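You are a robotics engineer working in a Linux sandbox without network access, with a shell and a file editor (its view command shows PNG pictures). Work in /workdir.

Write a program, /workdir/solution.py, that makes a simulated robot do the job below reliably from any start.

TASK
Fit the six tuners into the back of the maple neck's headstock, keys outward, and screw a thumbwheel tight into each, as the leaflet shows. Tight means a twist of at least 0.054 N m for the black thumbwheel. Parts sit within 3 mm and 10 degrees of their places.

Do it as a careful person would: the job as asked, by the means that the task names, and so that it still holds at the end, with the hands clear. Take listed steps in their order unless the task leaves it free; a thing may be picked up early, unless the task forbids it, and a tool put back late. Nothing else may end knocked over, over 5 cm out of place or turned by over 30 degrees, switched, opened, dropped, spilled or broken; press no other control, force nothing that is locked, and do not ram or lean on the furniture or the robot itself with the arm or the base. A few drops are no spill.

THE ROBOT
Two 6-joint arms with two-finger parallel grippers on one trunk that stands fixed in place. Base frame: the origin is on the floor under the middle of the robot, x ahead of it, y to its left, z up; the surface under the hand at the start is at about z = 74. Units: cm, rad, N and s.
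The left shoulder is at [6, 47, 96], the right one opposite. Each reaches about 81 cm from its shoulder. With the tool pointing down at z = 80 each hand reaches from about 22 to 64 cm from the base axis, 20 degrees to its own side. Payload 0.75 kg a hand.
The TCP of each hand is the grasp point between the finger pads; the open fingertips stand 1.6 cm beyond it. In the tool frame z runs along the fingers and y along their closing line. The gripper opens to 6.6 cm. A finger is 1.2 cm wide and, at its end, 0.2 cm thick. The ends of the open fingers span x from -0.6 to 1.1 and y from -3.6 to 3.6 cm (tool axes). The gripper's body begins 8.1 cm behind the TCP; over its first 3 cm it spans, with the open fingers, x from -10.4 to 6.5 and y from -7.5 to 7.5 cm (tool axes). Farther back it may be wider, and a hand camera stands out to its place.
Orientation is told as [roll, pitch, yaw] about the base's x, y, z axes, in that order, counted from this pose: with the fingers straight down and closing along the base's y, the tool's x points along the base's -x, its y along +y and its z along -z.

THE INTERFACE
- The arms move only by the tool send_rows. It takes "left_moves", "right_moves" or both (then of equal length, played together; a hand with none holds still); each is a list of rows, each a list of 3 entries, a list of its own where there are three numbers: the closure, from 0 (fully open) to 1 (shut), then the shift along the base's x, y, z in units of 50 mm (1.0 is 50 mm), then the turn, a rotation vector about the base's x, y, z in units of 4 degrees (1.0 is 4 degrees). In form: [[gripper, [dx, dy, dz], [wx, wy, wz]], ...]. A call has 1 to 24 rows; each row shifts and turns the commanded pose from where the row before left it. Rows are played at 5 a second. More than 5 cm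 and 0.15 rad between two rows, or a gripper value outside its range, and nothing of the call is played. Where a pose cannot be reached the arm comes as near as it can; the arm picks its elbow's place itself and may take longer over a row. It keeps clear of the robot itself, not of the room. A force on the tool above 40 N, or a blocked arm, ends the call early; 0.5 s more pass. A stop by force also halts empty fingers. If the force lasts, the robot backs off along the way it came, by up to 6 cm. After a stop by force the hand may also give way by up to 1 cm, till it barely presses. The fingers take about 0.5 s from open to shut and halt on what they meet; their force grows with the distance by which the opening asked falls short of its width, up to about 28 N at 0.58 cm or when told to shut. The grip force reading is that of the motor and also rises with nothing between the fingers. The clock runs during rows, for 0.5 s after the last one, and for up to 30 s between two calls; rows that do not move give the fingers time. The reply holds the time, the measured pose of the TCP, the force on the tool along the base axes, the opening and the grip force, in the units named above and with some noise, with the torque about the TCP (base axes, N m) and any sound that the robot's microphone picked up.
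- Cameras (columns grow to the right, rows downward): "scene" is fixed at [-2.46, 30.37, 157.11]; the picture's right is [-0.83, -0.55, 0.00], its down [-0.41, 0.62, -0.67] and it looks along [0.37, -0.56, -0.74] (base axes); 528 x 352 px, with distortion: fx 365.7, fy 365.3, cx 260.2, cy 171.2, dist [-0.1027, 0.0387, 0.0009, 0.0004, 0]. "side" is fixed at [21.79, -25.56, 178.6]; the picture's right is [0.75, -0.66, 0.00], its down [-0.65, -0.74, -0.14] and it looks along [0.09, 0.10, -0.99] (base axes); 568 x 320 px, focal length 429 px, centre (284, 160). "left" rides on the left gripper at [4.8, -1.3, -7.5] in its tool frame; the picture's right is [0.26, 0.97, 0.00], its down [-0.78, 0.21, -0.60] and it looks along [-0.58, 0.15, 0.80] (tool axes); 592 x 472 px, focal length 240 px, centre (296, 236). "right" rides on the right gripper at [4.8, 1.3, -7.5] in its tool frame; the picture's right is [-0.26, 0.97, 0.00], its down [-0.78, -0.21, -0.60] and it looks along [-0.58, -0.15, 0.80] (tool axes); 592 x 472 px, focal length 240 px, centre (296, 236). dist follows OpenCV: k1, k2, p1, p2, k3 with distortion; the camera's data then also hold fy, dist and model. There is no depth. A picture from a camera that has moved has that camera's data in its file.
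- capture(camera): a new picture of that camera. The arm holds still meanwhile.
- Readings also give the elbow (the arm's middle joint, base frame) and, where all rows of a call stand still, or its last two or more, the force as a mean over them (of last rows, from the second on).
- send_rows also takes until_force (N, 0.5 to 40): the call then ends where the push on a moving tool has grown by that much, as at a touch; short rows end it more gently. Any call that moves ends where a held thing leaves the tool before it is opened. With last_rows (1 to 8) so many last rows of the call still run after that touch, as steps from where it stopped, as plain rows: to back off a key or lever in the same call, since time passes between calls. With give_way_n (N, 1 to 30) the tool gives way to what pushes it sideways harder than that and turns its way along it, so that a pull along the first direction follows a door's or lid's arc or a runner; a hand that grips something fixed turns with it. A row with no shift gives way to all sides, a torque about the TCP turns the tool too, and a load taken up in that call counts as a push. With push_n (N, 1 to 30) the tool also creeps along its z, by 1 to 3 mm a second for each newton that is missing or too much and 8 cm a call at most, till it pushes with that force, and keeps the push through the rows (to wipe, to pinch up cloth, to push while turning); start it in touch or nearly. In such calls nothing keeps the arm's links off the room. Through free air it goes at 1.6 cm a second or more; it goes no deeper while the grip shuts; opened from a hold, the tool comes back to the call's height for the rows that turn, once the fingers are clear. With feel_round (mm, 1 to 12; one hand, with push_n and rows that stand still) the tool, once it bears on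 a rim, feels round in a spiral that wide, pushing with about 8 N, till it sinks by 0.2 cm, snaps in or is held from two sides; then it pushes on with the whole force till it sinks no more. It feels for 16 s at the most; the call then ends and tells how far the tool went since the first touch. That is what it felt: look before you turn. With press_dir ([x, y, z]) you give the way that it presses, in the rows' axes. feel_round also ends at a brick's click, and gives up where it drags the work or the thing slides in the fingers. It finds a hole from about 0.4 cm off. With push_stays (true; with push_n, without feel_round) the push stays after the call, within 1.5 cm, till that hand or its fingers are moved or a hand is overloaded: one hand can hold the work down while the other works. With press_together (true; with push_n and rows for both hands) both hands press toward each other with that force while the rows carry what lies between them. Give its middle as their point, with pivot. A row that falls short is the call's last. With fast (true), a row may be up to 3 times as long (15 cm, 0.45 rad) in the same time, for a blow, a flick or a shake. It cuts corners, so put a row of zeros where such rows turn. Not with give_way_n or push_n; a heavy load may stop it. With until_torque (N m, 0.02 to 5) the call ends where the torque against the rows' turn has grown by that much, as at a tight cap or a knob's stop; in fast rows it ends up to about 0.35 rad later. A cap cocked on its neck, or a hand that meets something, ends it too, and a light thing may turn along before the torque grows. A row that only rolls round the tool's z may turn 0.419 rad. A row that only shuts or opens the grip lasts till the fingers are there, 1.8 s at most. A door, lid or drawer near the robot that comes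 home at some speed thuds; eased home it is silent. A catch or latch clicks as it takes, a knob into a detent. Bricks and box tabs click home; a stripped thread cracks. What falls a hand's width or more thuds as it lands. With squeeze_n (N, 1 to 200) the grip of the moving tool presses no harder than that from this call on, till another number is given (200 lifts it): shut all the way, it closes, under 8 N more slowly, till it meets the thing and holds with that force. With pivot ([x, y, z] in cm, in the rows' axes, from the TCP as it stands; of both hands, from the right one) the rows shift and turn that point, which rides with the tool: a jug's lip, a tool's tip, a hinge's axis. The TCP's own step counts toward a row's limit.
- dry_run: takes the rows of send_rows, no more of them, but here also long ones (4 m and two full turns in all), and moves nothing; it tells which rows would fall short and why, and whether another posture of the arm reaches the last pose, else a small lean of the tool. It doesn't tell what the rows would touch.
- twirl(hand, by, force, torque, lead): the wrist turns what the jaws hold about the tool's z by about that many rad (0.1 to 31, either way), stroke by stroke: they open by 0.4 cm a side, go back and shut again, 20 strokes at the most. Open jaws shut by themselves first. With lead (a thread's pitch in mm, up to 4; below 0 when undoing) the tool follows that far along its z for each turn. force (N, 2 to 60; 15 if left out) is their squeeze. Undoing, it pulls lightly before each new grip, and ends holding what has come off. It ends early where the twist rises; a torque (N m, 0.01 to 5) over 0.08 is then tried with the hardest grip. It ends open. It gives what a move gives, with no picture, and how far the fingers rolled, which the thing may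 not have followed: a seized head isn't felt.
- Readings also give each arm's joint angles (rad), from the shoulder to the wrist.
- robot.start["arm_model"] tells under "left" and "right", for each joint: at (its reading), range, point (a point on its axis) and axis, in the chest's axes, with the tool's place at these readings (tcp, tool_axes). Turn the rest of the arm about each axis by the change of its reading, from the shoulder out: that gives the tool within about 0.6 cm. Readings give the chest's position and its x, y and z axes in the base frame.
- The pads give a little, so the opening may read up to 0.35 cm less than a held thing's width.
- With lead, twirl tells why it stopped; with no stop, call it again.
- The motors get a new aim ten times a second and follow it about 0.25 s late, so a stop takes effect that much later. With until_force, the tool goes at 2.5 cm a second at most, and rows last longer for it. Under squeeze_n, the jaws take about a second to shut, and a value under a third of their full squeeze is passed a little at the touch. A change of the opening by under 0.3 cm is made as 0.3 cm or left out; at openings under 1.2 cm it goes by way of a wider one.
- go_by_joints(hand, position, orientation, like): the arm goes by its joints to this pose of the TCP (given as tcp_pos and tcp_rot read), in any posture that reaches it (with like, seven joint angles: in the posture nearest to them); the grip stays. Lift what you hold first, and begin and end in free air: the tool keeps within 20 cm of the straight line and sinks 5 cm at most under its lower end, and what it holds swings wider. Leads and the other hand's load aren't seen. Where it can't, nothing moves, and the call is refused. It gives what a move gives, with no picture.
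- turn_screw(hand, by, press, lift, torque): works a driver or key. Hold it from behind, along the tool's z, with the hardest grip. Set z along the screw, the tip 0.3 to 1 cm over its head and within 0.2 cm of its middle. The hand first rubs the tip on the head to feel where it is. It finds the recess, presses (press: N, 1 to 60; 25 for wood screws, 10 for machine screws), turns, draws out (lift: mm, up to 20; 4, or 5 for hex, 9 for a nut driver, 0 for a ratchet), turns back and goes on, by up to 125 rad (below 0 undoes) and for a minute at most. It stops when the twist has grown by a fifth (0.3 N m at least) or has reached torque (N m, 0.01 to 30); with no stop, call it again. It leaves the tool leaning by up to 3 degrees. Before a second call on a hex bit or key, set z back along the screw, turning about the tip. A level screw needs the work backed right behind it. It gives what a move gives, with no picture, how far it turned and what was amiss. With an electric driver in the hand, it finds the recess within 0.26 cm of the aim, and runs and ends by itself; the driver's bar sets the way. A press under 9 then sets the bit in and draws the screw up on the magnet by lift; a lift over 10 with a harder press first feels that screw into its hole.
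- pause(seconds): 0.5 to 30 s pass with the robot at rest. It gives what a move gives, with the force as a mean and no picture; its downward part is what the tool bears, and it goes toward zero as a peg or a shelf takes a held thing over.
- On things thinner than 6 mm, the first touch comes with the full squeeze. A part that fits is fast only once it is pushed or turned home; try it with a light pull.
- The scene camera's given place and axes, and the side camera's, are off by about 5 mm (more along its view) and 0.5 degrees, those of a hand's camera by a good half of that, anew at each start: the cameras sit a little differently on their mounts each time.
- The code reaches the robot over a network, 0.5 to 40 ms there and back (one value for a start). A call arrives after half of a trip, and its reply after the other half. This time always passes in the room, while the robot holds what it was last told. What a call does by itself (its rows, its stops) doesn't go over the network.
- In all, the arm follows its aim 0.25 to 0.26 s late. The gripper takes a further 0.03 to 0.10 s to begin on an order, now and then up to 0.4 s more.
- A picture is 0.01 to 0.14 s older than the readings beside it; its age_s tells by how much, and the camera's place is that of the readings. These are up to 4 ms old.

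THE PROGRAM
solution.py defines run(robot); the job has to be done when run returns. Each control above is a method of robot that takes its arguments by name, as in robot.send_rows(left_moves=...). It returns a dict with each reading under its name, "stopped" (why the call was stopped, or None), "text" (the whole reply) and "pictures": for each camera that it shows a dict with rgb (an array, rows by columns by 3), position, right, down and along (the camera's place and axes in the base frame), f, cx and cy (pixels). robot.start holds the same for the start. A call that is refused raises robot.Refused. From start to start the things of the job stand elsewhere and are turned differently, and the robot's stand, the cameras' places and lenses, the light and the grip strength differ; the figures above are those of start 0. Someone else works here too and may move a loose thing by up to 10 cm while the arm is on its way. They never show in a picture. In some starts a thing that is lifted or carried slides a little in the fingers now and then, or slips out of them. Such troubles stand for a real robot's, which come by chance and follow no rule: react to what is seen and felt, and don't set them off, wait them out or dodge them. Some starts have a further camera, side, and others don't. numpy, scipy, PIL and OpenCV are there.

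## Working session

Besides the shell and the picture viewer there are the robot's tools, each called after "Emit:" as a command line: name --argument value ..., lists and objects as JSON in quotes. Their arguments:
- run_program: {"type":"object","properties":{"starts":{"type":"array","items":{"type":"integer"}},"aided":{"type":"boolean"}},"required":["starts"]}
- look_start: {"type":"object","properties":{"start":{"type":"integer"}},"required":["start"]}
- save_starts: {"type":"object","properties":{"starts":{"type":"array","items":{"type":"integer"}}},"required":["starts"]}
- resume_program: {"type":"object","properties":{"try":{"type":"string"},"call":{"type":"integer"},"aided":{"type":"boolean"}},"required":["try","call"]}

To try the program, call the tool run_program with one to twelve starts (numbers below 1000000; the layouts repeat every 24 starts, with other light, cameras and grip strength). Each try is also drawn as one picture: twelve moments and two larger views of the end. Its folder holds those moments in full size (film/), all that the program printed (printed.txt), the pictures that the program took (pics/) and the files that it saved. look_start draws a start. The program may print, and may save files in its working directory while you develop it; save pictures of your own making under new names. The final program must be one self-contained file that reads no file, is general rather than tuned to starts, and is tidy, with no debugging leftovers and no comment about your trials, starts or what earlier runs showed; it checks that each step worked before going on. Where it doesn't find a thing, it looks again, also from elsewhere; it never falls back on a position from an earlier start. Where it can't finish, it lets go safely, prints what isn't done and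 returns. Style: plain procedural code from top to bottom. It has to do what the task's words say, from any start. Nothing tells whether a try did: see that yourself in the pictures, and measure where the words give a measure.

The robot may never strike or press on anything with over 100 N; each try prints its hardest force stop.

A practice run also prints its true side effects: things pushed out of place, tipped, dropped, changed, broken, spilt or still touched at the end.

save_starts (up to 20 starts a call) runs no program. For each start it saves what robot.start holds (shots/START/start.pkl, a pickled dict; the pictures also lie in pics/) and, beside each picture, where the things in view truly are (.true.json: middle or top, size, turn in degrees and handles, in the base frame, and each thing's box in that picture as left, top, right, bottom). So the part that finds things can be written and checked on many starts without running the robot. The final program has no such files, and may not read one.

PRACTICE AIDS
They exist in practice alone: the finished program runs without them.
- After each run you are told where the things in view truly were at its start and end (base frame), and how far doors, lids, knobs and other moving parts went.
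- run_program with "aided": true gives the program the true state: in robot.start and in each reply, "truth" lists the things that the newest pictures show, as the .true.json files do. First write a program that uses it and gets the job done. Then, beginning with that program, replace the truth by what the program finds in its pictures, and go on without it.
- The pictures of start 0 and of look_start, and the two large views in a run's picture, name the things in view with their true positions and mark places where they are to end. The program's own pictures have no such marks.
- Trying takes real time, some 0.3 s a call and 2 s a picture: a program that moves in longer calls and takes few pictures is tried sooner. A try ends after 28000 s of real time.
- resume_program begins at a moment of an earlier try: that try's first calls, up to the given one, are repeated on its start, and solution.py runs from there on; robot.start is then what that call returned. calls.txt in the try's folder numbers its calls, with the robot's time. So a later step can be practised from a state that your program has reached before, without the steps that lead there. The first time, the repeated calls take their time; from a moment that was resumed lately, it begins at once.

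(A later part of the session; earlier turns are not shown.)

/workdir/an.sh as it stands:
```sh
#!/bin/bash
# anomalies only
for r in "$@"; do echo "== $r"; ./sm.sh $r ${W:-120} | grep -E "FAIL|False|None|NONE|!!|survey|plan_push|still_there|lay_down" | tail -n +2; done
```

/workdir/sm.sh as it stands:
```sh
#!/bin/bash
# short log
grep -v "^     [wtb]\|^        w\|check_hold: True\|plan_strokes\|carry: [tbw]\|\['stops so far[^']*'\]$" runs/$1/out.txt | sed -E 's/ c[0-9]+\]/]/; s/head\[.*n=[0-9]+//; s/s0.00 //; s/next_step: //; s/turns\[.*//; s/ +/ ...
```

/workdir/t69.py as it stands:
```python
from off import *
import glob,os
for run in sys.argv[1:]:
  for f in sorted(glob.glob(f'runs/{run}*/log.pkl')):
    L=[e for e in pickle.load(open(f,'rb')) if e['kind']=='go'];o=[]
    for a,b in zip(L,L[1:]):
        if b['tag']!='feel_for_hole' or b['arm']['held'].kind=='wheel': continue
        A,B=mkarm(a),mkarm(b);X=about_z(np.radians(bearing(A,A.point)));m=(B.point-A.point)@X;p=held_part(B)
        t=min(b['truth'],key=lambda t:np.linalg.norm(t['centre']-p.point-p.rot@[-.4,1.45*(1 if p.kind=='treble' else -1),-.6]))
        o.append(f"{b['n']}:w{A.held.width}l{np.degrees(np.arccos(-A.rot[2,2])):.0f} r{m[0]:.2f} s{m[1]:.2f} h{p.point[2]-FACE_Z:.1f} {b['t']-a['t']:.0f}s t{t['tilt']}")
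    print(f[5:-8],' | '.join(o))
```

Emit:
run_program --starts '[98,103,108,110,113,114,116,100]' --aided true

```text
start 98: the program ran to its end; ended at 861 s after 554 calls; force stops 0; side effects: none; picture: runs/033_start98/film.png
truly, at the start (base frame, cm): treble side tuner middle [37.0, -1.8, 75.3], turned 97.0 degrees; treble side tuner middle [54.9, 0.3, 76.6], turned -80.0 degrees; treble side tuner middle [55.9, -5.1, 76.6], turned -80.0 degrees; bass side tuner middle [46.7, 4.5, 76.6], turned -80.0 degrees; bass side tuner middle [47.7, -0.9, 76.6], turned -80.0 degrees; bass side tuner middle [47.1, -15.2, 75.3], turned 164.0 degrees; black thumbwheel middle [41.7, -11.6, 74.8], turned 92.0 degrees; black thumbwheel middle [54.4, -40.1, 74.8], turned -78.0 degrees; black thumbwheel middle [54.5, -20.4, 74.8], turned -138.0 degrees; black thumbwheel middle [57.2, -13.0, 74.8], turned 64.0 degrees; black thumbwheel middle [39.4, -37.4, 74.8], turned 108.0 degrees; black thumbwheel middle [55.8, -28.2, 74.8], turned -82.0 degrees; tuner block middle [51.3, -0.5, 75.6], turned -80.0 degrees; thumbwheel block middle [48.3, -27.0, 74.8], turned -90.0 degrees; red tape gun middle [55.6, 19.4, 76.9], turned 2.0 degrees
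truly, at the end (base frame, cm): treble side tuner middle [68.6, -4.5, 78.0], turned -88.0 degrees; treble side tuner middle [72.9, 2.6, 75.8], turned 105.0 degrees; treble side tuner middle [68.6, -0.5, 78.0], turned -89.0 degrees; bass side tuner middle [46.7, 4.6, 76.6], turned -82.0 degrees; bass side tuner middle [47.5, -0.8, 76.6], turned -82.0 degrees; bass side tuner middle [47.1, -15.2, 75.3], turned 164.0 degrees; black thumbwheel middle [41.7, -11.6, 74.8], turned 92.0 degrees; black thumbwheel middle [54.4, -40.1, 74.8], turned -78.0 degrees; black thumbwheel middle [54.5, -20.4, 74.8], turned -138.0 degrees; black thumbwheel middle [57.2, -13.0, 74.8], turned 64.0 degrees; black thumbwheel middle [39.4, -37.4, 74.8], turned 108.0 degrees; black thumbwheel middle [55.8, -28.2, 74.8], turned -82.0 degrees; thumbwheel block middle [48.3, -27.0, 74.8], turned -90.0 degrees; maple guitar neck middle [64.3, -29.2, 77.6], turned -90.0 degrees; brown carton back bottom flap middle [44.4, 42.5, 75.1], turned to 0.0 degrees (shut 90.0, open 0.0); brown carton back wall middle [53.3, 42.5, 75.1], turned to 178.0 degrees (shut 90.0, open 0.0)
truly, parts that move: brown carton back bottom flap turns from 90 (shut) to 0 (open) degrees: 0 at the start, 0 to 0 on the way, 0 at the end; brown carton back wall turns from 90 (shut) to 0 (open) degrees: 178 at the start, 178 to 178 on the way, 178 at the end; brown carton right bottom flap turns from 90 (shut) to 0 (open) degrees: -0 at the start, -0 to -0 on the way, -0 at the end; brown carton right wall turns from 90 (shut) to 0 (open) degrees: 2 at the start, 2 to 2 on the way, 2 at the end
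END MARK 011000 turns[0 0 0 0 0 0] 861.5

start 103: the program ran to its end; ended at 3431 s after 1843 calls; force stops 0; side effects: none; picture: runs/033_start103/film.png
truly, at the start (base frame, cm): treble side tuner middle [52.3, -0.4, 76.6], turned -85.0 degrees; treble side tuner middle [52.8, -5.9, 76.6], turned -85.0 degrees; treble side tuner middle [53.2, -11.4, 76.6], turned -85.0 degrees; bass side tuner middle [47.0, 7.6, 75.3], turned -51.0 degrees; bass side tuner middle [45.5, -6.5, 76.6], turned -85.0 degrees; bass side tuner middle [45.9, -12.0, 76.6], turned -85.0 degrees; black thumbwheel middle [39.1, -24.0, 74.8], turned 156.0 degrees; black thumbwheel middle [39.1, -7.2, 74.8], turned 77.0 degrees; black thumbwheel middle [49.9, -39.1, 74.8], turned -148.0 degrees; black thumbwheel middle [57.1, -25.5, 74.8], turned 150.0 degrees; black thumbwheel middle [51.6, -33.9, 75.5], turned 13.0 degrees; black thumbwheel middle [55.9, -18.6, 74.8], turned 17.0 degrees; tuner block middle [49.1, -6.4, 75.6], turned -85.0 degrees; thumbwheel block middle [48.3, -27.0, 74.8], turned -90.0 degrees; red tape gun middle [55.7, 19.4, 76.9], turned 2.0 degrees; maple guitar neck middle [64.3, -29.2, 77.6], turned -90.0 degrees
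truly, at the end (base frame, cm): treble side tuner middle [68.6, -4.2, 78.0], turned -93.0 degrees; treble side tuner middle [68.6, -8.2, 78.0], turned -93.0 degrees; treble side tuner middle [68.6, -0.2, 78.0], turned -94.0 degrees; bass side tuner middle [60.3, -8.0, 78.0], turned -95.0 degrees; bass side tuner middle [60.3, 0.0, 78.0], turned -94.0 degrees; bass side tuner middle [60.3, -4.0, 78.0], turned -94.0 degrees; black thumbwheel middle [61.7, -0.5, 80.0], turned -97.0 degrees; black thumbwheel middle [67.1, -0.5, 80.0], turned 129.0 degrees; black thumbwheel middle [67.1, -4.5, 80.0], turned 133.0 degrees; black thumbwheel middle [67.1, -8.5, 80.0], turned -155.0 degrees; black thumbwheel middle [61.7, -4.5, 80.0], turned 90.0 degrees; black thumbwheel middle [61.7, -8.5, 80.0], turned -18.0 degrees; thumbwheel block middle [48.3, -26.9, 74.8], turned -90.0 degrees; maple guitar neck middle [64.3, -28.8, 77.6], turned -90.0 degrees; brown carton right bottom flap middle [44.8, 39.0, 74.4], turned to -0.0 degrees (shut 90.0, open 0.0); brown carton back bottom flap middle [44.4, 42.5, 75.1], turned to 0.0 degrees (shut 90.0, open 0.0)
truly, parts that move: brown carton right bottom flap turns from 90 (shut) to 0 (open) degrees: -0 at the start, -0 to -0 on the way, -0 at the end; brown carton back bottom flap turns from 90 (shut) to 0 (open) degrees: 0 at the start, 0 to 0 on the way, 0 at the end
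END MARK 333333 turns[3.8 3.7 3.7 3.8 3.8 3.8] 3431.5

start 108: the program ran to its end; ended at 2903 s after 1515 calls; force stops 0; side effects: none; picture: runs/033_start108/film.png
truly, at the start (base frame, cm): treble side tuner middle [45.1, 6.9, 75.3], turned -3.0 degrees; treble side tuner middle [40.5, -5.5, 76.6], turned -90.0 degrees; treble side tuner middle [40.5, -11.0, 76.6], turned -90.0 degrees; bass side tuner middle [35.5, 6.5, 75.3], turned -29.0 degrees; bass side tuner middle [33.1, -5.5, 76.6], turned -90.0 degrees; bass side tuner middle [36.5, -17.4, 74.8], turned -36.0 degrees; black thumbwheel middle [29.2, -15.6, 74.8], turned 91.0 degrees; black thumbwheel middle [39.2, -40.6, 74.8], turned -168.0 degrees; black thumbwheel middle [33.5, -37.0, 74.8], turned 86.0 degrees; black thumbwheel middle [46.5, -37.2, 74.8], turned -167.0 degrees; black thumbwheel middle [28.6, -25.0, 74.8], turned -161.0 degrees; black thumbwheel middle [46.1, -28.7, 74.8], turned 65.0 degrees; tuner block middle [36.8, -5.7, 75.6], turned -90.0 degrees; thumbwheel block middle [38.3, -27.0, 74.8], turned -90.0 degrees; red tape gun middle [45.7, 19.4, 76.9], turned 2.0 degrees; maple guitar neck middle [54.3, -29.2, 77.6], turned -90.0 degrees
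truly, at the end (base frame, cm): treble side tuner middle [58.5, -8.2, 78.0], turned -94.0 degrees; treble side tuner middle [58.6, -0.2, 78.0], turned -94.0 degrees; treble side tuner middle [58.5, -4.2, 78.0], turned -93.0 degrees; bass side tuner middle [50.2, -8.0, 78.0], turned -94.0 degrees; bass side tuner middle [50.2, 0.0, 78.0], turned -93.0 degrees; bass side tuner middle [50.2, -4.0, 78.0], turned -94.0 degrees; black thumbwheel middle [57.1, -0.6, 80.0], turned 10.0 degrees; black thumbwheel middle [51.6, -4.6, 80.0], turned -161.0 degrees; black thumbwheel middle [57.0, -8.6, 80.0], turned -160.0 degrees; black thumbwheel middle [51.6, -8.6, 80.0], turned -96.0 degrees; black thumbwheel middle [57.0, -4.6, 80.0], turned 117.0 degrees; black thumbwheel middle [51.7, -0.6, 80.0], turned 100.0 degrees; maple guitar neck middle [54.3, -28.8, 77.6], turned -90.0 degrees; thumbwheel block middle [38.3, -27.0, 74.8], turned -90.0 degrees; brown carton right bottom flap middle [34.8, 39.0, 74.4], turned to -0.0 degrees (shut 90.0, open 0.0); brown carton back bottom flap middle [34.4, 42.5, 75.1], turned to 0.0 degrees (shut 90.0, open 0.0)
truly, parts that move: brown carton right bottom flap turns from 90 (shut) to 0 (open) degrees: -0 at the start, -0 to -0 on the way, -0 at the end; brown carton back bottom flap turns from 90 (shut) to 0 (open) degrees: 0 at the start, 0 to 0 on the way, 0 at the end; brown carton right wall turns from 90 (shut) to 0 (open) degrees: 2 at the start, 2 to 2 on the way, 2 at the end
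END MARK 333333 turns[4.  3.7 3.8 4.  4.  4. ] 2902.9

start 110: the program ran to its end; ended at 3151 s after 1537 calls; force stops 1, the hardest at 40 N; side effects: none; picture: runs/033_start110/film.png
truly, at the start (base frame, cm): treble side tuner middle [42.3, 0.4, 75.3], turned 52.0 degrees; treble side tuner middle [40.5, -5.5, 76.6], turned -90.0 degrees; treble side tuner middle [31.3, -16.7, 75.3], turned -105.0 degrees; bass side tuner middle [42.3, 7.7, 75.3], turned 169.0 degrees; bass side tuner middle [33.1, -5.5, 76.6], turned -90.0 degrees; bass side tuner middle [33.1, -11.0, 76.6], turned -90.0 degrees; black thumbwheel middle [45.3, -15.8, 74.8], turned -118.0 degrees; black thumbwheel middle [40.0, -20.1, 75.6], turned -81.0 degrees; black thumbwheel middle [47.0, -35.1, 74.8], turned 38.0 degrees; black thumbwheel middle [29.1, -22.5, 74.8], turned 142.0 degrees; black thumbwheel middle [43.1, -40.3, 74.8], turned 122.0 degrees; black thumbwheel middle [37.0, -40.3, 74.8], turned -92.0 degrees; tuner block middle [36.8, -5.8, 75.6], turned -90.0 degrees; red tape gun middle [45.7, 19.4, 76.9], turned 2.0 degrees; thumbwheel block middle [38.3, -27.0, 74.8], turned -90.0 degrees; maple guitar neck middle [54.3, -29.2, 77.6], turned -90.0 degrees
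truly, at the end (base frame, cm): treble side tuner middle [58.6, -7.9, 78.0], turned -94.0 degrees; treble side tuner middle [58.6, 0.1, 78.0], turned -94.0 degrees; treble side tuner middle [58.6, -3.9, 78.0], turned -92.0 degrees; bass side tuner middle [50.2, -7.7, 78.0], turned -94.0 degrees; bass side tuner middle [50.2, -3.7, 78.0], turned -94.0 degrees; bass side tuner middle [50.2, 0.3, 78.0], turned -93.0 degrees; black thumbwheel middle [57.1, -0.2, 80.0], turned -158.0 degrees; black thumbwheel middle [51.7, -8.3, 80.0], turned -156.0 degrees; black thumbwheel middle [57.1, -4.3, 80.0], turned 115.0 degrees; black thumbwheel middle [51.7, -0.3, 80.0], turned 67.0 degrees; black thumbwheel middle [57.1, -8.2, 80.0], turned -141.0 degrees; black thumbwheel middle [51.7, -4.3, 80.0], turned -6.0 degrees; maple guitar neck middle [54.3, -28.5, 77.6], turned -90.0 degrees; thumbwheel block middle [38.5, -26.9, 74.8], turned -91.0 degrees; brown carton right bottom flap middle [34.8, 39.0, 74.4], turned to -0.0 degrees (shut 90.0, open 0.0); brown carton back bottom flap middle [34.4, 42.5, 75.1], turned to 0.0 degrees (shut 90.0, open 0.0)
truly, parts that move: brown carton right bottom flap turns from 90 (shut) to 0 (open) degrees: -0 at the start, -0 to -0 on the way, -0 at the end; brown carton back bottom flap turns from 90 (shut) to 0 (open) degrees: 0 at the start, 0 to 0 on the way, 0 at the end; brown carton right wall turns from 90 (shut) to 0 (open) degrees: 2 at the start, 2 to 2 on the way, 2 at the end
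END MARK 333333 turns[3.7 3.8 3.7 4.  3.8 3.8] 3150.5

start 113: the program ran to its end; ended at 2604 s after 1323 calls; force stops 0; side effects: none; picture: runs/033_start113/film.png
truly, at the start (base frame, cm): treble side tuner middle [38.7, -3.1, 76.6], turned -103.0 degrees; treble side tuner middle [37.4, -8.5, 76.6], turned -103.0 degrees; treble side tuner middle [36.1, -13.8, 76.6], turned -103.0 degrees; bass side tuner middle [32.4, 4.9, 75.3], turned -81.0 degrees; bass side tuner middle [30.2, -6.7, 76.6], turned -103.0 degrees; bass side tuner middle [28.9, -12.1, 76.6], turned -103.0 degrees; black thumbwheel middle [42.7, -19.5, 74.8], turned -36.0 degrees; black thumbwheel middle [33.6, -39.4, 74.8], turned 125.0 degrees; black thumbwheel middle [46.2, -15.0, 74.8], turned -95.0 degrees; black thumbwheel middle [29.0, -26.0, 74.8], turned 79.0 degrees; black thumbwheel middle [38.4, -39.7, 74.8], turned -57.0 degrees; black thumbwheel middle [45.0, -38.7, 74.8], turned 62.0 degrees; tuner block middle [33.8, -7.8, 75.6], turned -103.0 degrees; red tape gun middle [45.7, 19.4, 76.9], turned 2.0 degrees; thumbwheel block middle [38.3, -27.0, 74.8], turned -90.0 degrees; maple guitar neck middle [54.3, -29.2, 77.6], turned -90.0 degrees
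truly, at the end (base frame, cm): treble side tuner middle [58.6, 0.1, 78.0], turned -94.0 degrees; treble side tuner middle [58.6, -7.9, 78.0], turned -94.0 degrees; treble side tuner middle [58.6, -3.9, 78.0], turned -93.0 degrees; bass side tuner middle [50.2, -7.7, 78.0], turned -95.0 degrees; bass side tuner middle [50.2, -3.8, 78.0], turned -94.0 degrees; bass side tuner middle [50.2, 0.2, 78.0], turned -94.0 degrees; black thumbwheel middle [57.1, -0.3, 80.0], turned -52.0 degrees; black thumbwheel middle [51.7, -8.3, 80.0], turned 69.0 degrees; black thumbwheel middle [57.1, -4.3, 80.0], turned -46.0 degrees; black thumbwheel middle [57.1, -8.3, 80.0], turned 113.0 degrees; black thumbwheel middle [51.7, -4.3, 80.0], turned -102.0 degrees; black thumbwheel middle [51.7, -0.3, 80.0], turned 148.0 degrees; maple guitar neck middle [54.3, -28.5, 77.6], turned -90.0 degrees; thumbwheel block middle [38.3, -27.1, 74.8], turned -90.0 degrees; brown carton right bottom flap middle [34.8, 39.0, 74.4], turned to -0.0 degrees (shut 90.0, open 0.0); brown carton back bottom flap middle [34.4, 42.5, 75.1], turned to 0.0 degrees (shut 90.0, open 0.0)
truly, parts that move: brown carton right bottom flap turns from 90 (shut) to 0 (open) degrees: -0 at the start, -0 to -0 on the way, -0 at the end; brown carton back bottom flap turns from 90 (shut) to 0 (open) degrees: 0 at the start, 0 to 0 on the way, 0 at the end; brown carton right wall turns from 90 (shut) to 0 (open) degrees: 2 at the start, 2 to 2 on the way, 2 at the end
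END MARK 333333 turns[3.8 3.8 3.8 4.  3.8 3.8] 2604.0

start 114: the program ran to its end; ended at 2746 s after 1358 calls; force stops 0; side effects: none; picture: runs/033_start114/film.png
truly, at the start (base frame, cm): treble side tuner middle [40.5, 0.0, 76.6], turned -90.0 degrees; treble side tuner middle [40.5, -5.5, 76.6], turned -90.0 degrees; treble side tuner middle [30.1, -17.5, 75.3], turned 16.0 degrees; bass side tuner middle [37.8, 7.1, 75.3], turned -118.0 degrees; bass side tuner middle [33.1, -5.5, 76.6], turned -90.0 degrees; bass side tuner middle [33.1, -11.0, 76.6], turned -90.0 degrees; black thumbwheel middle [46.3, -20.7, 74.8], turned -35.0 degrees; black thumbwheel middle [45.0, -27.4, 74.8], turned 127.0 degrees; black thumbwheel middle [43.5, -15.8, 74.8], turned -73.0 degrees; black thumbwheel middle [26.3, -35.5, 74.8], turned 128.0 degrees; black thumbwheel middle [30.6, -25.0, 74.8], turned -146.0 degrees; black thumbwheel middle [39.1, -40.2, 74.8], turned -113.0 degrees; tuner block middle [36.8, -5.7, 75.6], turned -90.0 degrees; maple guitar neck middle [54.3, -29.2, 77.6], turned -90.0 degrees; thumbwheel block middle [38.3, -27.0, 74.8], turned -90.0 degrees; red tape gun middle [45.7, 19.4, 76.9], turned 2.0 degrees
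truly, at the end (base frame, cm): treble side tuner middle [58.6, 0.3, 78.0], turned -94.0 degrees; treble side tuner middle [58.6, -3.7, 78.0], turned -93.0 degrees; treble side tuner middle [58.6, -7.7, 78.0], turned -93.0 degrees; bass side tuner middle [50.2, -7.5, 78.0], turned -94.0 degrees; bass side tuner middle [50.3, 0.5, 78.0], turned -94.0 degrees; bass side tuner middle [50.2, -3.6, 78.0], turned -93.0 degrees; black thumbwheel middle [57.1, -4.1, 80.0], turned 29.0 degrees; black thumbwheel middle [51.7, -8.1, 80.0], turned -145.0 degrees; black thumbwheel middle [57.1, 0.0, 80.0], turned -129.0 degrees; black thumbwheel middle [51.7, -4.1, 80.0], turned 34.0 degrees; black thumbwheel middle [57.1, -8.1, 80.0], turned -80.0 degrees; black thumbwheel middle [51.7, -0.1, 80.0], turned -26.0 degrees; maple guitar neck middle [54.3, -28.3, 77.6], turned -90.0 degrees; thumbwheel block middle [38.3, -27.0, 74.8], turned -90.0 degrees; brown carton right bottom flap middle [34.8, 39.0, 74.4], turned to -0.0 degrees (shut 90.0, open 0.0); brown carton back bottom flap middle [34.4, 42.5, 75.1], turned to 0.0 degrees (shut 90.0, open 0.0)
truly, parts that move: brown carton right bottom flap turns from 90 (shut) to 0 (open) degrees: -0 at the start, -0 to -0 on the way, -0 at the end; brown carton back bottom flap turns from 90 (shut) to 0 (open) degrees: 0 at the start, 0 to 0 on the way, 0 at the end
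END MARK 333333 turns[4.  3.8 3.8 4.  3.9 3.8] 2745.6

start 116: the program ran to its end; ended at 2853 s after 1450 calls; force stops 0; side effects: none; picture: runs/033_start116/film.png
truly, at the start (base frame, cm): treble side tuner middle [45.1, 1.9, 75.3], turned -116.0 degrees; treble side tuner middle [40.5, -5.5, 76.6], turned -90.0 degrees; treble side tuner middle [40.5, -11.0, 76.6], turned -90.0 degrees; bass side tuner middle [38.7, 6.6, 75.3], turned -81.0 degrees; bass side tuner middle [33.1, -5.5, 76.6], turned -90.0 degrees; bass side tuner middle [33.1, -11.0, 76.6], turned -90.0 degrees; black thumbwheel middle [29.6, -15.7, 74.8], turned 35.0 degrees; black thumbwheel middle [45.6, -19.8, 74.8], turned 5.0 degrees; black thumbwheel middle [47.0, -41.7, 74.8], turned 100.0 degrees; black thumbwheel middle [29.3, -20.1, 74.8], turned 104.0 degrees; black thumbwheel middle [33.1, -37.9, 74.8], turned -43.0 degrees; black thumbwheel middle [40.1, -39.8, 74.8], turned 106.0 degrees; thumbwheel block middle [38.3, -27.0, 74.8], turned -90.0 degrees; maple guitar neck middle [54.3, -29.2, 77.6], turned -90.0 degrees; tuner block middle [36.8, -5.8, 75.6], turned -90.0 degrees; red tape gun middle [45.7, 19.4, 76.9], turned 2.0 degrees
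truly, at the end (base frame, cm): treble side tuner middle [58.4, -7.8, 78.0], turned -93.0 degrees; treble side tuner middle [58.4, 0.2, 78.0], turned -94.0 degrees; treble side tuner middle [58.4, -3.8, 78.0], turned -93.0 degrees; bass side tuner middle [50.1, -7.6, 78.0], turned -94.0 degrees; bass side tuner middle [50.1, -3.6, 78.0], turned -94.0 degrees; bass side tuner middle [50.1, 0.4, 78.0], turned -94.0 degrees; black thumbwheel middle [51.5, -0.2, 80.0], turned -39.0 degrees; black thumbwheel middle [51.5, -8.2, 80.0], turned -149.0 degrees; black thumbwheel middle [51.5, -4.2, 80.0], turned -124.0 degrees; black thumbwheel middle [56.9, -4.1, 80.0], turned 24.0 degrees; black thumbwheel middle [56.9, -8.1, 80.0], turned 63.0 degrees; black thumbwheel middle [56.9, -0.1, 80.0], turned -128.0 degrees; maple guitar neck middle [54.3, -28.4, 77.6], turned -90.0 degrees; thumbwheel block middle [38.3, -27.0, 74.8], turned -90.0 degrees; brown carton right bottom flap middle [34.8, 39.0, 74.4], turned to -0.0 degrees (shut 90.0, open 0.0); brown carton back bottom flap middle [34.4, 42.5, 75.1], turned to 0.0 degrees (shut 90.0, open 0.0)
truly, parts that move: brown carton right bottom flap turns from 90 (shut) to 0 (open) degrees: -0 at the start, -0 to -0 on the way, -0 at the end; brown carton back bottom flap turns from 90 (shut) to 0 (open) degrees: 0 at the start, 0 to 0 on the way, 0 at the end; brown carton right wall turns from 90 (shut) to 0 (open) degrees: 2 at the start, 2 to 2 on the way, 2 at the end; brown carton back wall turns from 90 (shut) to 0 (open) degrees: 178 at the start, 178 to 178 on the way, 178 at the end; brown carton right top flap turns from 90 (shut) to 0 (open) degrees: -0 at the start, -0 to -0 on the way, -0 at the end
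END MARK 333333 turns[4.  3.8 3.8 4.  3.9 3.7] 2852.9

start 100: the program ran to its end; ended at 2716 s after 1391 calls; force stops 0; side effects: none; picture: runs/033_start100/film.png
truly, at the start (base frame, cm): treble side tuner middle [43.1, 3.8, 76.6], turned -88.0 degrees; treble side tuner middle [43.4, -1.7, 76.6], turned -88.0 degrees; treble side tuner middle [43.6, -7.2, 76.6], turned -88.0 degrees; bass side tuner middle [35.8, 3.5, 76.6], turned -88.0 degrees; bass side tuner middle [36.0, -2.0, 76.6], turned -88.0 degrees; bass side tuner middle [36.3, -7.5, 76.6], turned -88.0 degrees; black thumbwheel middle [29.0, -26.9, 74.8], turned -49.0 degrees; black thumbwheel middle [34.0, -29.1, 75.6], turned -123.0 degrees; black thumbwheel middle [46.0, -42.0, 74.8], turned 51.0 degrees; black thumbwheel middle [32.7, -40.8, 74.8], turned -32.0 degrees; black thumbwheel middle [30.6, -15.2, 74.8], turned 65.0 degrees; black thumbwheel middle [47.1, -31.1, 74.8], turned -91.0 degrees; tuner block middle [39.7, -2.0, 75.6], turned -88.0 degrees; thumbwheel block middle [38.3, -27.0, 74.8], turned -90.0 degrees; maple guitar neck middle [54.3, -29.2, 77.6], turned -90.0 degrees; red tape gun middle [45.7, 19.4, 76.9], turned 2.0 degrees
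truly, at the end (base frame, cm): treble side tuner middle [58.5, 0.5, 78.0], turned -94.0 degrees; treble side tuner middle [58.5, -3.5, 78.0], turned -94.0 degrees; treble side tuner middle [58.5, -7.5, 78.0], turned -94.0 degrees; bass side tuner middle [50.2, 0.7, 78.0], turned -94.0 degrees; bass side tuner middle [50.2, -3.3, 78.0], turned -94.0 degrees; bass side tuner middle [50.2, -7.3, 78.0], turned -94.0 degrees; black thumbwheel middle [51.6, -7.9, 80.0], turned 43.0 degrees; black thumbwheel middle [57.0, -3.8, 80.0], turned -85.0 degrees; black thumbwheel middle [51.6, 0.1, 80.0], turned 35.0 degrees; black thumbwheel middle [57.0, -7.8, 80.0], turned 73.0 degrees; black thumbwheel middle [57.0, 0.2, 80.0], turned 3.0 degrees; black thumbwheel middle [51.6, -3.9, 80.0], turned -115.0 degrees; maple guitar neck middle [54.3, -28.1, 77.6], turned -90.0 degrees; thumbwheel block middle [38.4, -27.0, 74.8], turned -90.0 degrees; brown carton right bottom flap middle [34.8, 39.0, 74.4], turned to -0.0 degrees (shut 90.0, open 0.0); brown carton back bottom flap middle [34.4, 42.5, 75.1], turned to 0.0 degrees (shut 90.0, open 0.0)
truly, parts that move: brown carton right bottom flap turns from 90 (shut) to 0 (open) degrees: -0 at the start, -0 to -0 on the way, -0 at the end; brown carton back bottom flap turns from 90 (shut) to 0 (open) degrees: 0 at the start, 0 to 0 on the way, 0 at the end; brown carton right wall turns from 90 (shut) to 0 (open) degrees: 2 at the start, 2 to 2 on the way, 2 at the end
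END MARK 333333 turns[3.8 3.8 3.8 4.  3.9 3.7] 2716.0
```

```bash
cd /workdir; ./sm.sh 033_start98 135 | head -n 48
```

```text
[20 24s] find_headstock: [64.61 -4.8 78.6 ] yaw 0.0 d[0. 0. 0.] err[ -6.62 10.68 -18.6 25.85 0.4 24.59]
   [44 52s] survey: [[48.6, -26.8, 75.6], [51.6, -0.5, 77.2]] => 000000
   [50 80s] inspect: t*[54.8 -5.6 77.11] y-80 t1 s0.79 |true[-0.27 -0.15 0.06] y-80 t0 n=12
   [61 98s] take: True w2.38 h45 l64 s0 open2.42 t[54.92 -5.79 80.03] y-81 t1 |true[-0.3 -0.15 0.14] y-82 t0
   [80 131s] feel_for_hole: t[67.1 -0.96 78.55] y-88 t5 |true[-0.17 -0.21 0.33] y-96 t8
   [80 131s] insert: True off[-0.21 -0.16 -0.05] t[67.1 -0.96 78.55] y-88 t5 |true[-0.17 -0.21 0.33] y-96 t8
   [91 148s] review: 2 None => 000000
   [97 160s] inspect: t*[53.83 -0.25 77.16] y-80 t0 s0.77 |true[-0.28 -0.11 0.04] y-80 t0 n=12
   [115 185s] take: True w2.38 h45 l60 s-0 open2.42 t[53.88 -0.42 80.22] y-80 t0 |true[-0.24 -0.12 0.09] y-81 t0
   [129 202s] move_to: FAILED off[ 0.26 -0.02 0.75]
   [129 202s] insert: False off[ 0.27 -0.01 3.7 ] t[67.76 -0.69 82.3 ] y-90 t1 |true[-0.32 -0.41 -0.21] y-110 t13
   [131 203s] check_hold: False open1.75 at[ 1.05 -0.33 0.44] hold[-0.36 -0.09 1.12] z[-0.5 0.72 -0.49] t[67.65 -0.59 82.53] y-90 t0 |true
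   [131 203s] carry: None h35 l61 s-1
   [137 212s] review: 2 t*[67.47 -0.76 78.63] y-89 t4 s0.65 |true[-0.28 -0.18 0.15] y-89 t6
   [173 252s] survey: [[51.5, -0.4, 77.2], [48.8, -26.9, 75.6]] => 001000
   [179 276s] inspect: t[37.74 -0. 75.38] y95 t90 s0.80 |true[-0.3 -0.25 0.09] y97 t90 n=11
   [191 297s] take: True w0.68 h110 l1 s0 open0.57 t[37.79 0.01 76.8 ] y96 t90 |true[-0.36 -0.16 0.07] y96 t90
   [201 314s] lay_down: t[ 49.01 -40.22 75.53] y10 t90 s1.00 |true[-0.44 -0.13 -0.05] y9 t90 => 001000
   [207 329s] inspect: t[ 49.1 -40.26 75.56] y6 t90 s0.80 |true[-0.53 -0.1 -0.08] y9 t90 n=11
   [222 352s] take: True w1.85 h107 l46 flip s-8 open1.75 t[ 48.92 -40.36 76.84] y8 t90 |true[-0.55 -0.1 -0.15] y10 t90
   [233 388s] feel_for_hole: t[54.53 -5.69 77.16] y-83 t2 |true[-0.45 0.01 -0.02] y-83 t1
   [233 388s] insert: True off[-0.26 -0.09 0.05] t[54.53 -5.69 77.16] y-83 t2 |true[-0.45 0.01 -0.02] y-83 t1
   [244 404s] inspect: t*[54.41 -5.6 77.15] y-83 t1 s0.80 |true[-0.31 -0.18 0.03] y-83 t0 n=11 => 001000
   [250 412s] inspect: t*[54.4 -5.6 77.17] y-83 t1 s0.80 |true[-0.3 -0.18 0.01] y-83 t0 n=11
   [266 436s] take: True w2.38 h34 l58 s0 open2.45 t[54.52 -5.88 80.17] y-84 t1 |true[-0.23 -0.07 0. ] y-82 t2
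   [281 460s] feel_for_hole: t[67.33 -4.86 78.45] y-91 t4 |true[-0.22 -0.04 0.14] y-88 t0
   [281 460s] insert: True off[-0.16 -0.18 -0.15] t[67.33 -4.86 78.45] y-91 t4 |true[-0.22 -0.04 0.14] y-88 t0
   [291 474s] review: 1 t*[67.41 -4.72 78.63] y-88 t2 s0.71 |true[-0.24 -0.25 -0.04] y-88 t0 => 011000
   [298 488s] inspect: None n=9 => 011000
   [334 529s] survey: [[51.3, -0.4, 77.2], [48.5, -26.7, 75.6]] => 011000
   [371 583s] survey: [[51.3, -0.4, 77.2], [48.5, -26.9, 75.6]] => 011000
   [407 636s] survey: [[51.5, -0.7, 77.2], [48.8, -26.9, 75.6]] => 011000
   [443 691s] survey: [[51.3, -0.4, 77.2], [48.5, -26.7, 75.6]] => 011000
   [480 743s] survey: [[51.3, -0.4, 77.2], [48.5, -26.9, 75.6]] => 011000
   [516 795s] survey: [[51.5, -0.7, 77.2], [48.8, -26.9, 75.6]] => 011000
   [553 848s] survey: [[51.3, -0.4, 77.2], [48.5, -26.7, 75.6]] => 011000
```

```bash
cd /workdir; W=110 ./an.sh 033_start103 033_start108 033_start110 033_start113 033_start114 033_start116 033_start100 | grep -v "lay_down.*t90 =>"; python3 t69.py 033 | sed -E 's/ s-?[0-9.]+ h/ h/g' | cut -c1-420
```

```text
== 033_start103
   [151 251s] take: False w2.38 h27 l46 s2 open3.12  => 011000
   [362 636s] lay_down: w[ 40.51 -14.6 74.66] y-135 t49 s1.00 |true[-0.21 -0.13 0.04] y139 t47 => 111111
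   [599 1038s] move_to: FAILED off[-0.41 0.55 1.02]
   [600 1040s] stroke: FAILED
   [1092 1899s] insert: False off[0.13 0.26 0.5 ] w[67.02 -8.55 80.8 ] y-150 t1 |true[-0.02 0.02 0.1 ] y-151 t2
== 033_start108
   [99 160s] move_to: FAILED off[0.26 0.24 1.29]
   [99 160s] insert: False off[0.28 0.25 2.53] t[56.27 -4.1 81.13] y-90 t1 |true[ 0.26 -0.07 0.34] y-91 t10
   [107 168s] move_to: FAILED off[0.13 0.4 1.27]
   [107 168s] insert: False off[0.14 0.41 2.51] t[56.14 -3.94 81.11] y-90 t1 |true[ 0.3 -0.02 0.37] y-90 t9
   [111 173s] move_to: FAILED off[0.41 0.15 1.29]
   [111 173s] insert: False off[0.42 0.17 2.53] t[56.42 -4.18 81.13] y-90 t1 |true[0.22 0.03 0.34] y-90 t10
   [123 185s] move_to: FAILED off[0.43 0.26 1.27]
   [123 185s] insert: False off[0.44 0.27 2.51] t[56.44 -4.08 81.11] y-90 t1 |true[0.3 0.02 0.36] y-90 t10
   [130 198s] lay_down: t[44.83 -4.83 76.49] y-90 t0 s1.00 |true[-0.99 -0.13 -1.09] y-88 t64
   [138 207s] review: 1 None => 001000
   [292 510s] still_there: True 0.56
   [359 618s] still_there: True 0.45
   [418 722s] insert: False off[0.18 0.09 0.27] w[56.19 -0.25 80.57] y-130 t0 |true[0.01 0. 0.13] y13 t4
   [1057 2040s] still_there: False 0.25
   [1057 2040s] take: False w1.8 h-30 l17 s0 open2.98  => 333113
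   [1063 2051s] inspect: None n=1
   [1099 2094s] survey: [[35.5, -5.4, 77.2], [37.5, -26.6, 75.6]] => 333113
   [1212 2326s] stroke: FAILED
   [1290 2482s] lay_down: w[43.51 6.13 74.73] y-162 t176 s1.00 |true[0.09 0.02 0.07] y-136 t180 => 333133
== 033_start110
   [69 109s] move_to: FAILED off[0.46 0.29 1.38]
   [69 109s] insert: False off[0.49 0.31 2.61] t[40.31 -5.61 79.72] y-90 t2 |true[-1.16 0.2 0.05] y-71 t31
   [92 150s] review: 2 None => 000000
   [187 365s] insert: False off[0.85 0.33 0.59] t[40.67 -5.59 77.7 ] y-94 t2 |true[-0.05 -1.23 0.66] y-91 t68
   !! 269 feel_for_hole 552.0 ['the right tool went since the first touch: [0.22, 0.11, -0.04]', 'stopped in row 
   [285 575s] plan_push: [42.26 4.04 74.78] [ 3.54 -3.54 0. ] h30 l15 s0 => 011000
   [316 626s] move_to: FAILED off[0.35 0.47 1.53]
   [317 628s] take: False w0.5 h-26 l17 s1 open1.71  => 011000
   [323 637s] plan_push: [45.13 -5.74 74.83] [1.29 4.83 0. ] h90 l15 s0 => 011000
   [338 663s] inspect: None n=9
   [374 705s] survey: [[38.0, -6.6, 77.2], [39.0, -27.1, 75.6]] => 011000
   [380 723s] plan_push: [44.1 -2.94 74.78] [2.5 4.33 0. ] h90 l30 s0 => 011000
   [875 1728s] move_to: FAILED off[0.38 0.12 0.99]
   [876 1730s] stroke: FAILED
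== 033_start113
   [181 320s] move_to: FAILED off[0.14 0.44 1.27]
   [181 320s] insert: False off[0.15 0.45 2.52] b[51.72 0.46 81.12] y-89 t1 |true[0.01 0.07 0.1 ] y-90 t1
   [635 1232s] insert: False off[0.26 0.18 0.35] w[57.89 -7.18 80.65] y-130 t1 |true[-0.01 -0. 0.05] y152 t2
   [647 1244s] insert: False off[0.22 0.27 0.32] w[57.81 -7.09 80.62] y-130 t1 |true[-0.03 0.01 0.08] y152 t1
   [652 1249s] insert: False off[0.3 0.19 0.49] w[57.81 -7.34 80.79] y-130 t1 |true[-0.03 0.06 0.11] y152 t2
   [663 1260s] insert: False off[0.24 0.09 0.45] w[57.74 -7.44 80.75] y-130 t1 |true[-0.07 0.05 0.15] y152 t4
   [672 1275s] lay_down: w[ 43.13 -11.52 74.69] y-131 t1 s1.00 |true[-0.15 0.14 0.11] y152 t0
== 033_start114
   [627 1269s] still_there: False 0.02
   [627 1269s] take: False w1.8 h-9 l19 s1 open3.14  => 133111
   [633 1281s] inspect: None n=3
   [669 1324s] survey: [[35.8, -6.4, 77.2], [37.8, -27.1, 75.6]] => 133111
== 033_start116
   [58 96s] take: False w2.38 h22 l41 s2 open3.11  => 000000
   !! 345 carry 628.6 ['stopped in row 7 (right hand): the held thing left the tool; 
   [346 629s] check_hold: False open0.0 at[ 0.22 -0.03 0.32] hold[ 0.01 -0.02 0.39] z[-0.57 -0.01 -0.82] w[ 45.59
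   [346 629s] carry: None h-14 l34 s2
   [383 671s] survey: [[36.8, -6.1, 77.2], [38.3, -26.9, 75.6]] => 111111
   [407 717s] lay_down: w[ 45.79 -23.3 74.37] y-75 t49 s1.00 |true[ 0.23 -0.31 0.33] y-111 t48 => 111111
   [1225 2426s] lay_down: w[44.37 6.11 74.87] y-140 t164 s1.00 |true[ 0.15 -0.12 -0.07] y-100 t180 => 333133
== 033_start100
   [459 851s] still_there: False 0.02
   [459 851s] take: False w1.8 h127 l30 s3 open2.98  => 113111
   [466 864s] inspect: None n=4
   [503 907s] survey: [[39.8, -2.9, 77.2], [38.1, -27.6, 75.6]] => 113111
   [774 1483s] stroke: FAILED
   [1148 2244s] lay_down: w[ 30.99 -15.37 74.84] y130 t176 s1.00 |true[ 0.04 -0.11 -0.04] y6 t180 => 333133
   [1174 2287s] lay_down: w[ 31.07 -15.51 74.88] y-50 t178 s1.00 |true[ 0.36 -0.07 -0.08] y4 t180 => 333133
033_start100 69:w2.24l46 r-0.10 h0.0 20s t2 | 114:w2.24l36 r-0.21 h-0.1 19s t0 | 157:w2.24l22 r-0.11 h-0.2 19s t1 | 192:w2.24l34 r0.09 h0.1 19s t2 | 229:w2.24l24 r0.16 h0.0 19s t1 | 267:w2.24l14 r-0.11 h-0.1 19s t2
033_start103 75:w2.38l59 r-0.27 h-0.2 12s t1 | 119:w2.38l52 r-0.35 h-0.5 17s t2 | 183:w2.24l52 r0.03 h-0.1 23s t0 | 228:w5.15l46 r-0.23 h0.2 8s t11 | 260:w2.24l44 r0.08 h-0.0 21s t1 | 329:w4.8l47 r-0.06 h-0.1 20s t1
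033_start108 68:w2.24l49 r-0.12 h0.0 5s t4 | 166:w1.85l56 r0.00 h-0.1 20s t0 | 207:w1.85l53 r0.03 h-0.1 20s t1 | 246:w2.24l34 r-0.05 h-0.1 19s t1 | 311:w1.85l51 r-0.10 h0.1 6s t2 | 375:w1.85l48 r0.12 h-0.1 19s t0
033_start110 81:w2.38l62 r-0.22 h0.1 9s t10 | 115:w2.38l43 r0.01 h-0.2 10s t0 | 184:w1.85l32 r-0.03 h-0.7 13s t64 | 185:w1.85l34 r0.18 h-0.8 18s t65 | 186:w1.85l35 r0.22 h-0.9 17s t66 | 201:w1.85l15 r0.15 h-0.9 12s t83 | 202:w1.85l16 r-0.04 h-0.8 17s t81 | 203:w1.85l17 r-0.34 h-0.9 17s t72 | 269:w1.85l49 r0.13 h0.1 14s t0 | 438:w1.85l50 r-0.22 h0.1 6s t1 | 476:w2.24l33 r0.03 h0.0 19s t1 | 512:w2.24l24 r-0.11 h-0.0 19
033_start113 70:w2.38l40 r0.06 h-0.2 20s t0 | 112:w2.24l39 r-0.08 h-0.0 19s t1 | 148:w2.24l31 r0.25 h0.0 19s t2 | 196:w2.24l36 r0.06 h-0.1 8s t1 | 235:w2.24l24 r-0.17 h-0.1 9s t1 | 292:w4.8l54 r-0.06 h0.1 11s t5
033_start114 71:w2.24l45 r-0.03 h-0.0 20s t1 | 115:w2.24l36 r0.21 h-0.0 19s t1 | 150:w1.85l54 r-0.04 h-0.0 20s t2 | 189:w2.24l34 r0.06 h-0.1 19s t2 | 224:w2.24l18 r0.36 h-0.1 19s t0 | 298:w1.85l48 r0.04 h-0.0 20s t0
033_start116 87:w2.38l38 r0.22 h-0.1 19s t1 | 126:w2.24l36 r0.05 h-0.0 19s t1 | 188:w4.8l49 r-0.13 h0.1 10s t1 | 227:w4.8l32 r-0.14 h-0.0 6s t4 | 260:w2.24l25 r-0.05 h-0.1 19s t1 | 319:w1.85l50 r-0.06 h0.1 7s t2
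033_start98 80:w2.38l66 r-0.39 h-0.0 13s t8 | 233:w1.85l44 r-0.32 h-1.4 19s t1 | 281:w2.38l58 r-0.31 h-0.1 8s t0
```

```bash
cd /workdir; ls; wc -l src/*.py; cat b.sh
```

```text
an.sh
b.sh
carres.pkl
carries.pkl
e1.py
e10.py
e11.py
e12.py
e13.py
e2.py
e3.py
e4.py
e5.py
e6.py
e7.py
e8.py
e9.py
ed.py
hovers.pkl
lg.sh
lib0.py
lib1.py
lib1_old.py
list.py
mk.py
mod0.py
mont.py
o1.txt
o2.txt
off.py
p1.py
p10.py
p11.py
p12.py
p2.py
p3.py
p4.py
pics
rs.py
runs
sh.py
sheet.py
shots
sight.pkl
sm.sh
sol.py
solution.py
src
src_v1
src_v2
src_v3
start0
steps.pkl
t1.py
t10.py
t11.py
t2.py
t20.py
t21.py
t22.py
t23.py
t24.py
t25.py
t26.py
t27.py
t28.py
t29.py
t3.py
t30.py
t31.py
t32.py
t33.py
t34.py
t4.py
t40.py
t41.py
t42.py
t43.py
t44.py
t45.py
t46.py
t47.py
t48.py
t49.py
t5.py
t50.py
t51.py
t52.py
t53.py
t54.py
t55.py
t56.py
t57.py
t58.py
t6.py
t60.py
t61.py
t62.py
t63.py
t64.py
t65.py
t66.py
t67.py
t68.py
t69.py
t7.py
t70.py
t71.py
t72.py
t73.py
t74.py
t8.py
t9.py
v
vis0.py
   74 src/a_head.py
  284 src/b_arm.py
  232 src/c_cam.py
   98 src/d_parts.py
  284 src/e_find.py
  202 src/f_plan.py
  111 src/g_look.py
  363 src/h_work.py
   27 src/x1.py
   10 src/x10.py
   11 src/x2.py
    9 src/x3.py
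   23 src/x4.py
   11 src/x5.py
    6 src/x6.py
   14 src/x7.py
   21 src/x8.py
   30 src/x9.py
   91 src/z_dev.py
 1901 total
#!/bin/bash
# b.sh exp: dev build
cd /workdir/src; cat [a-h]_*.py z_dev.py $1.py > ../solution.py; cat [a-h]_*.py > ../sol.py
```

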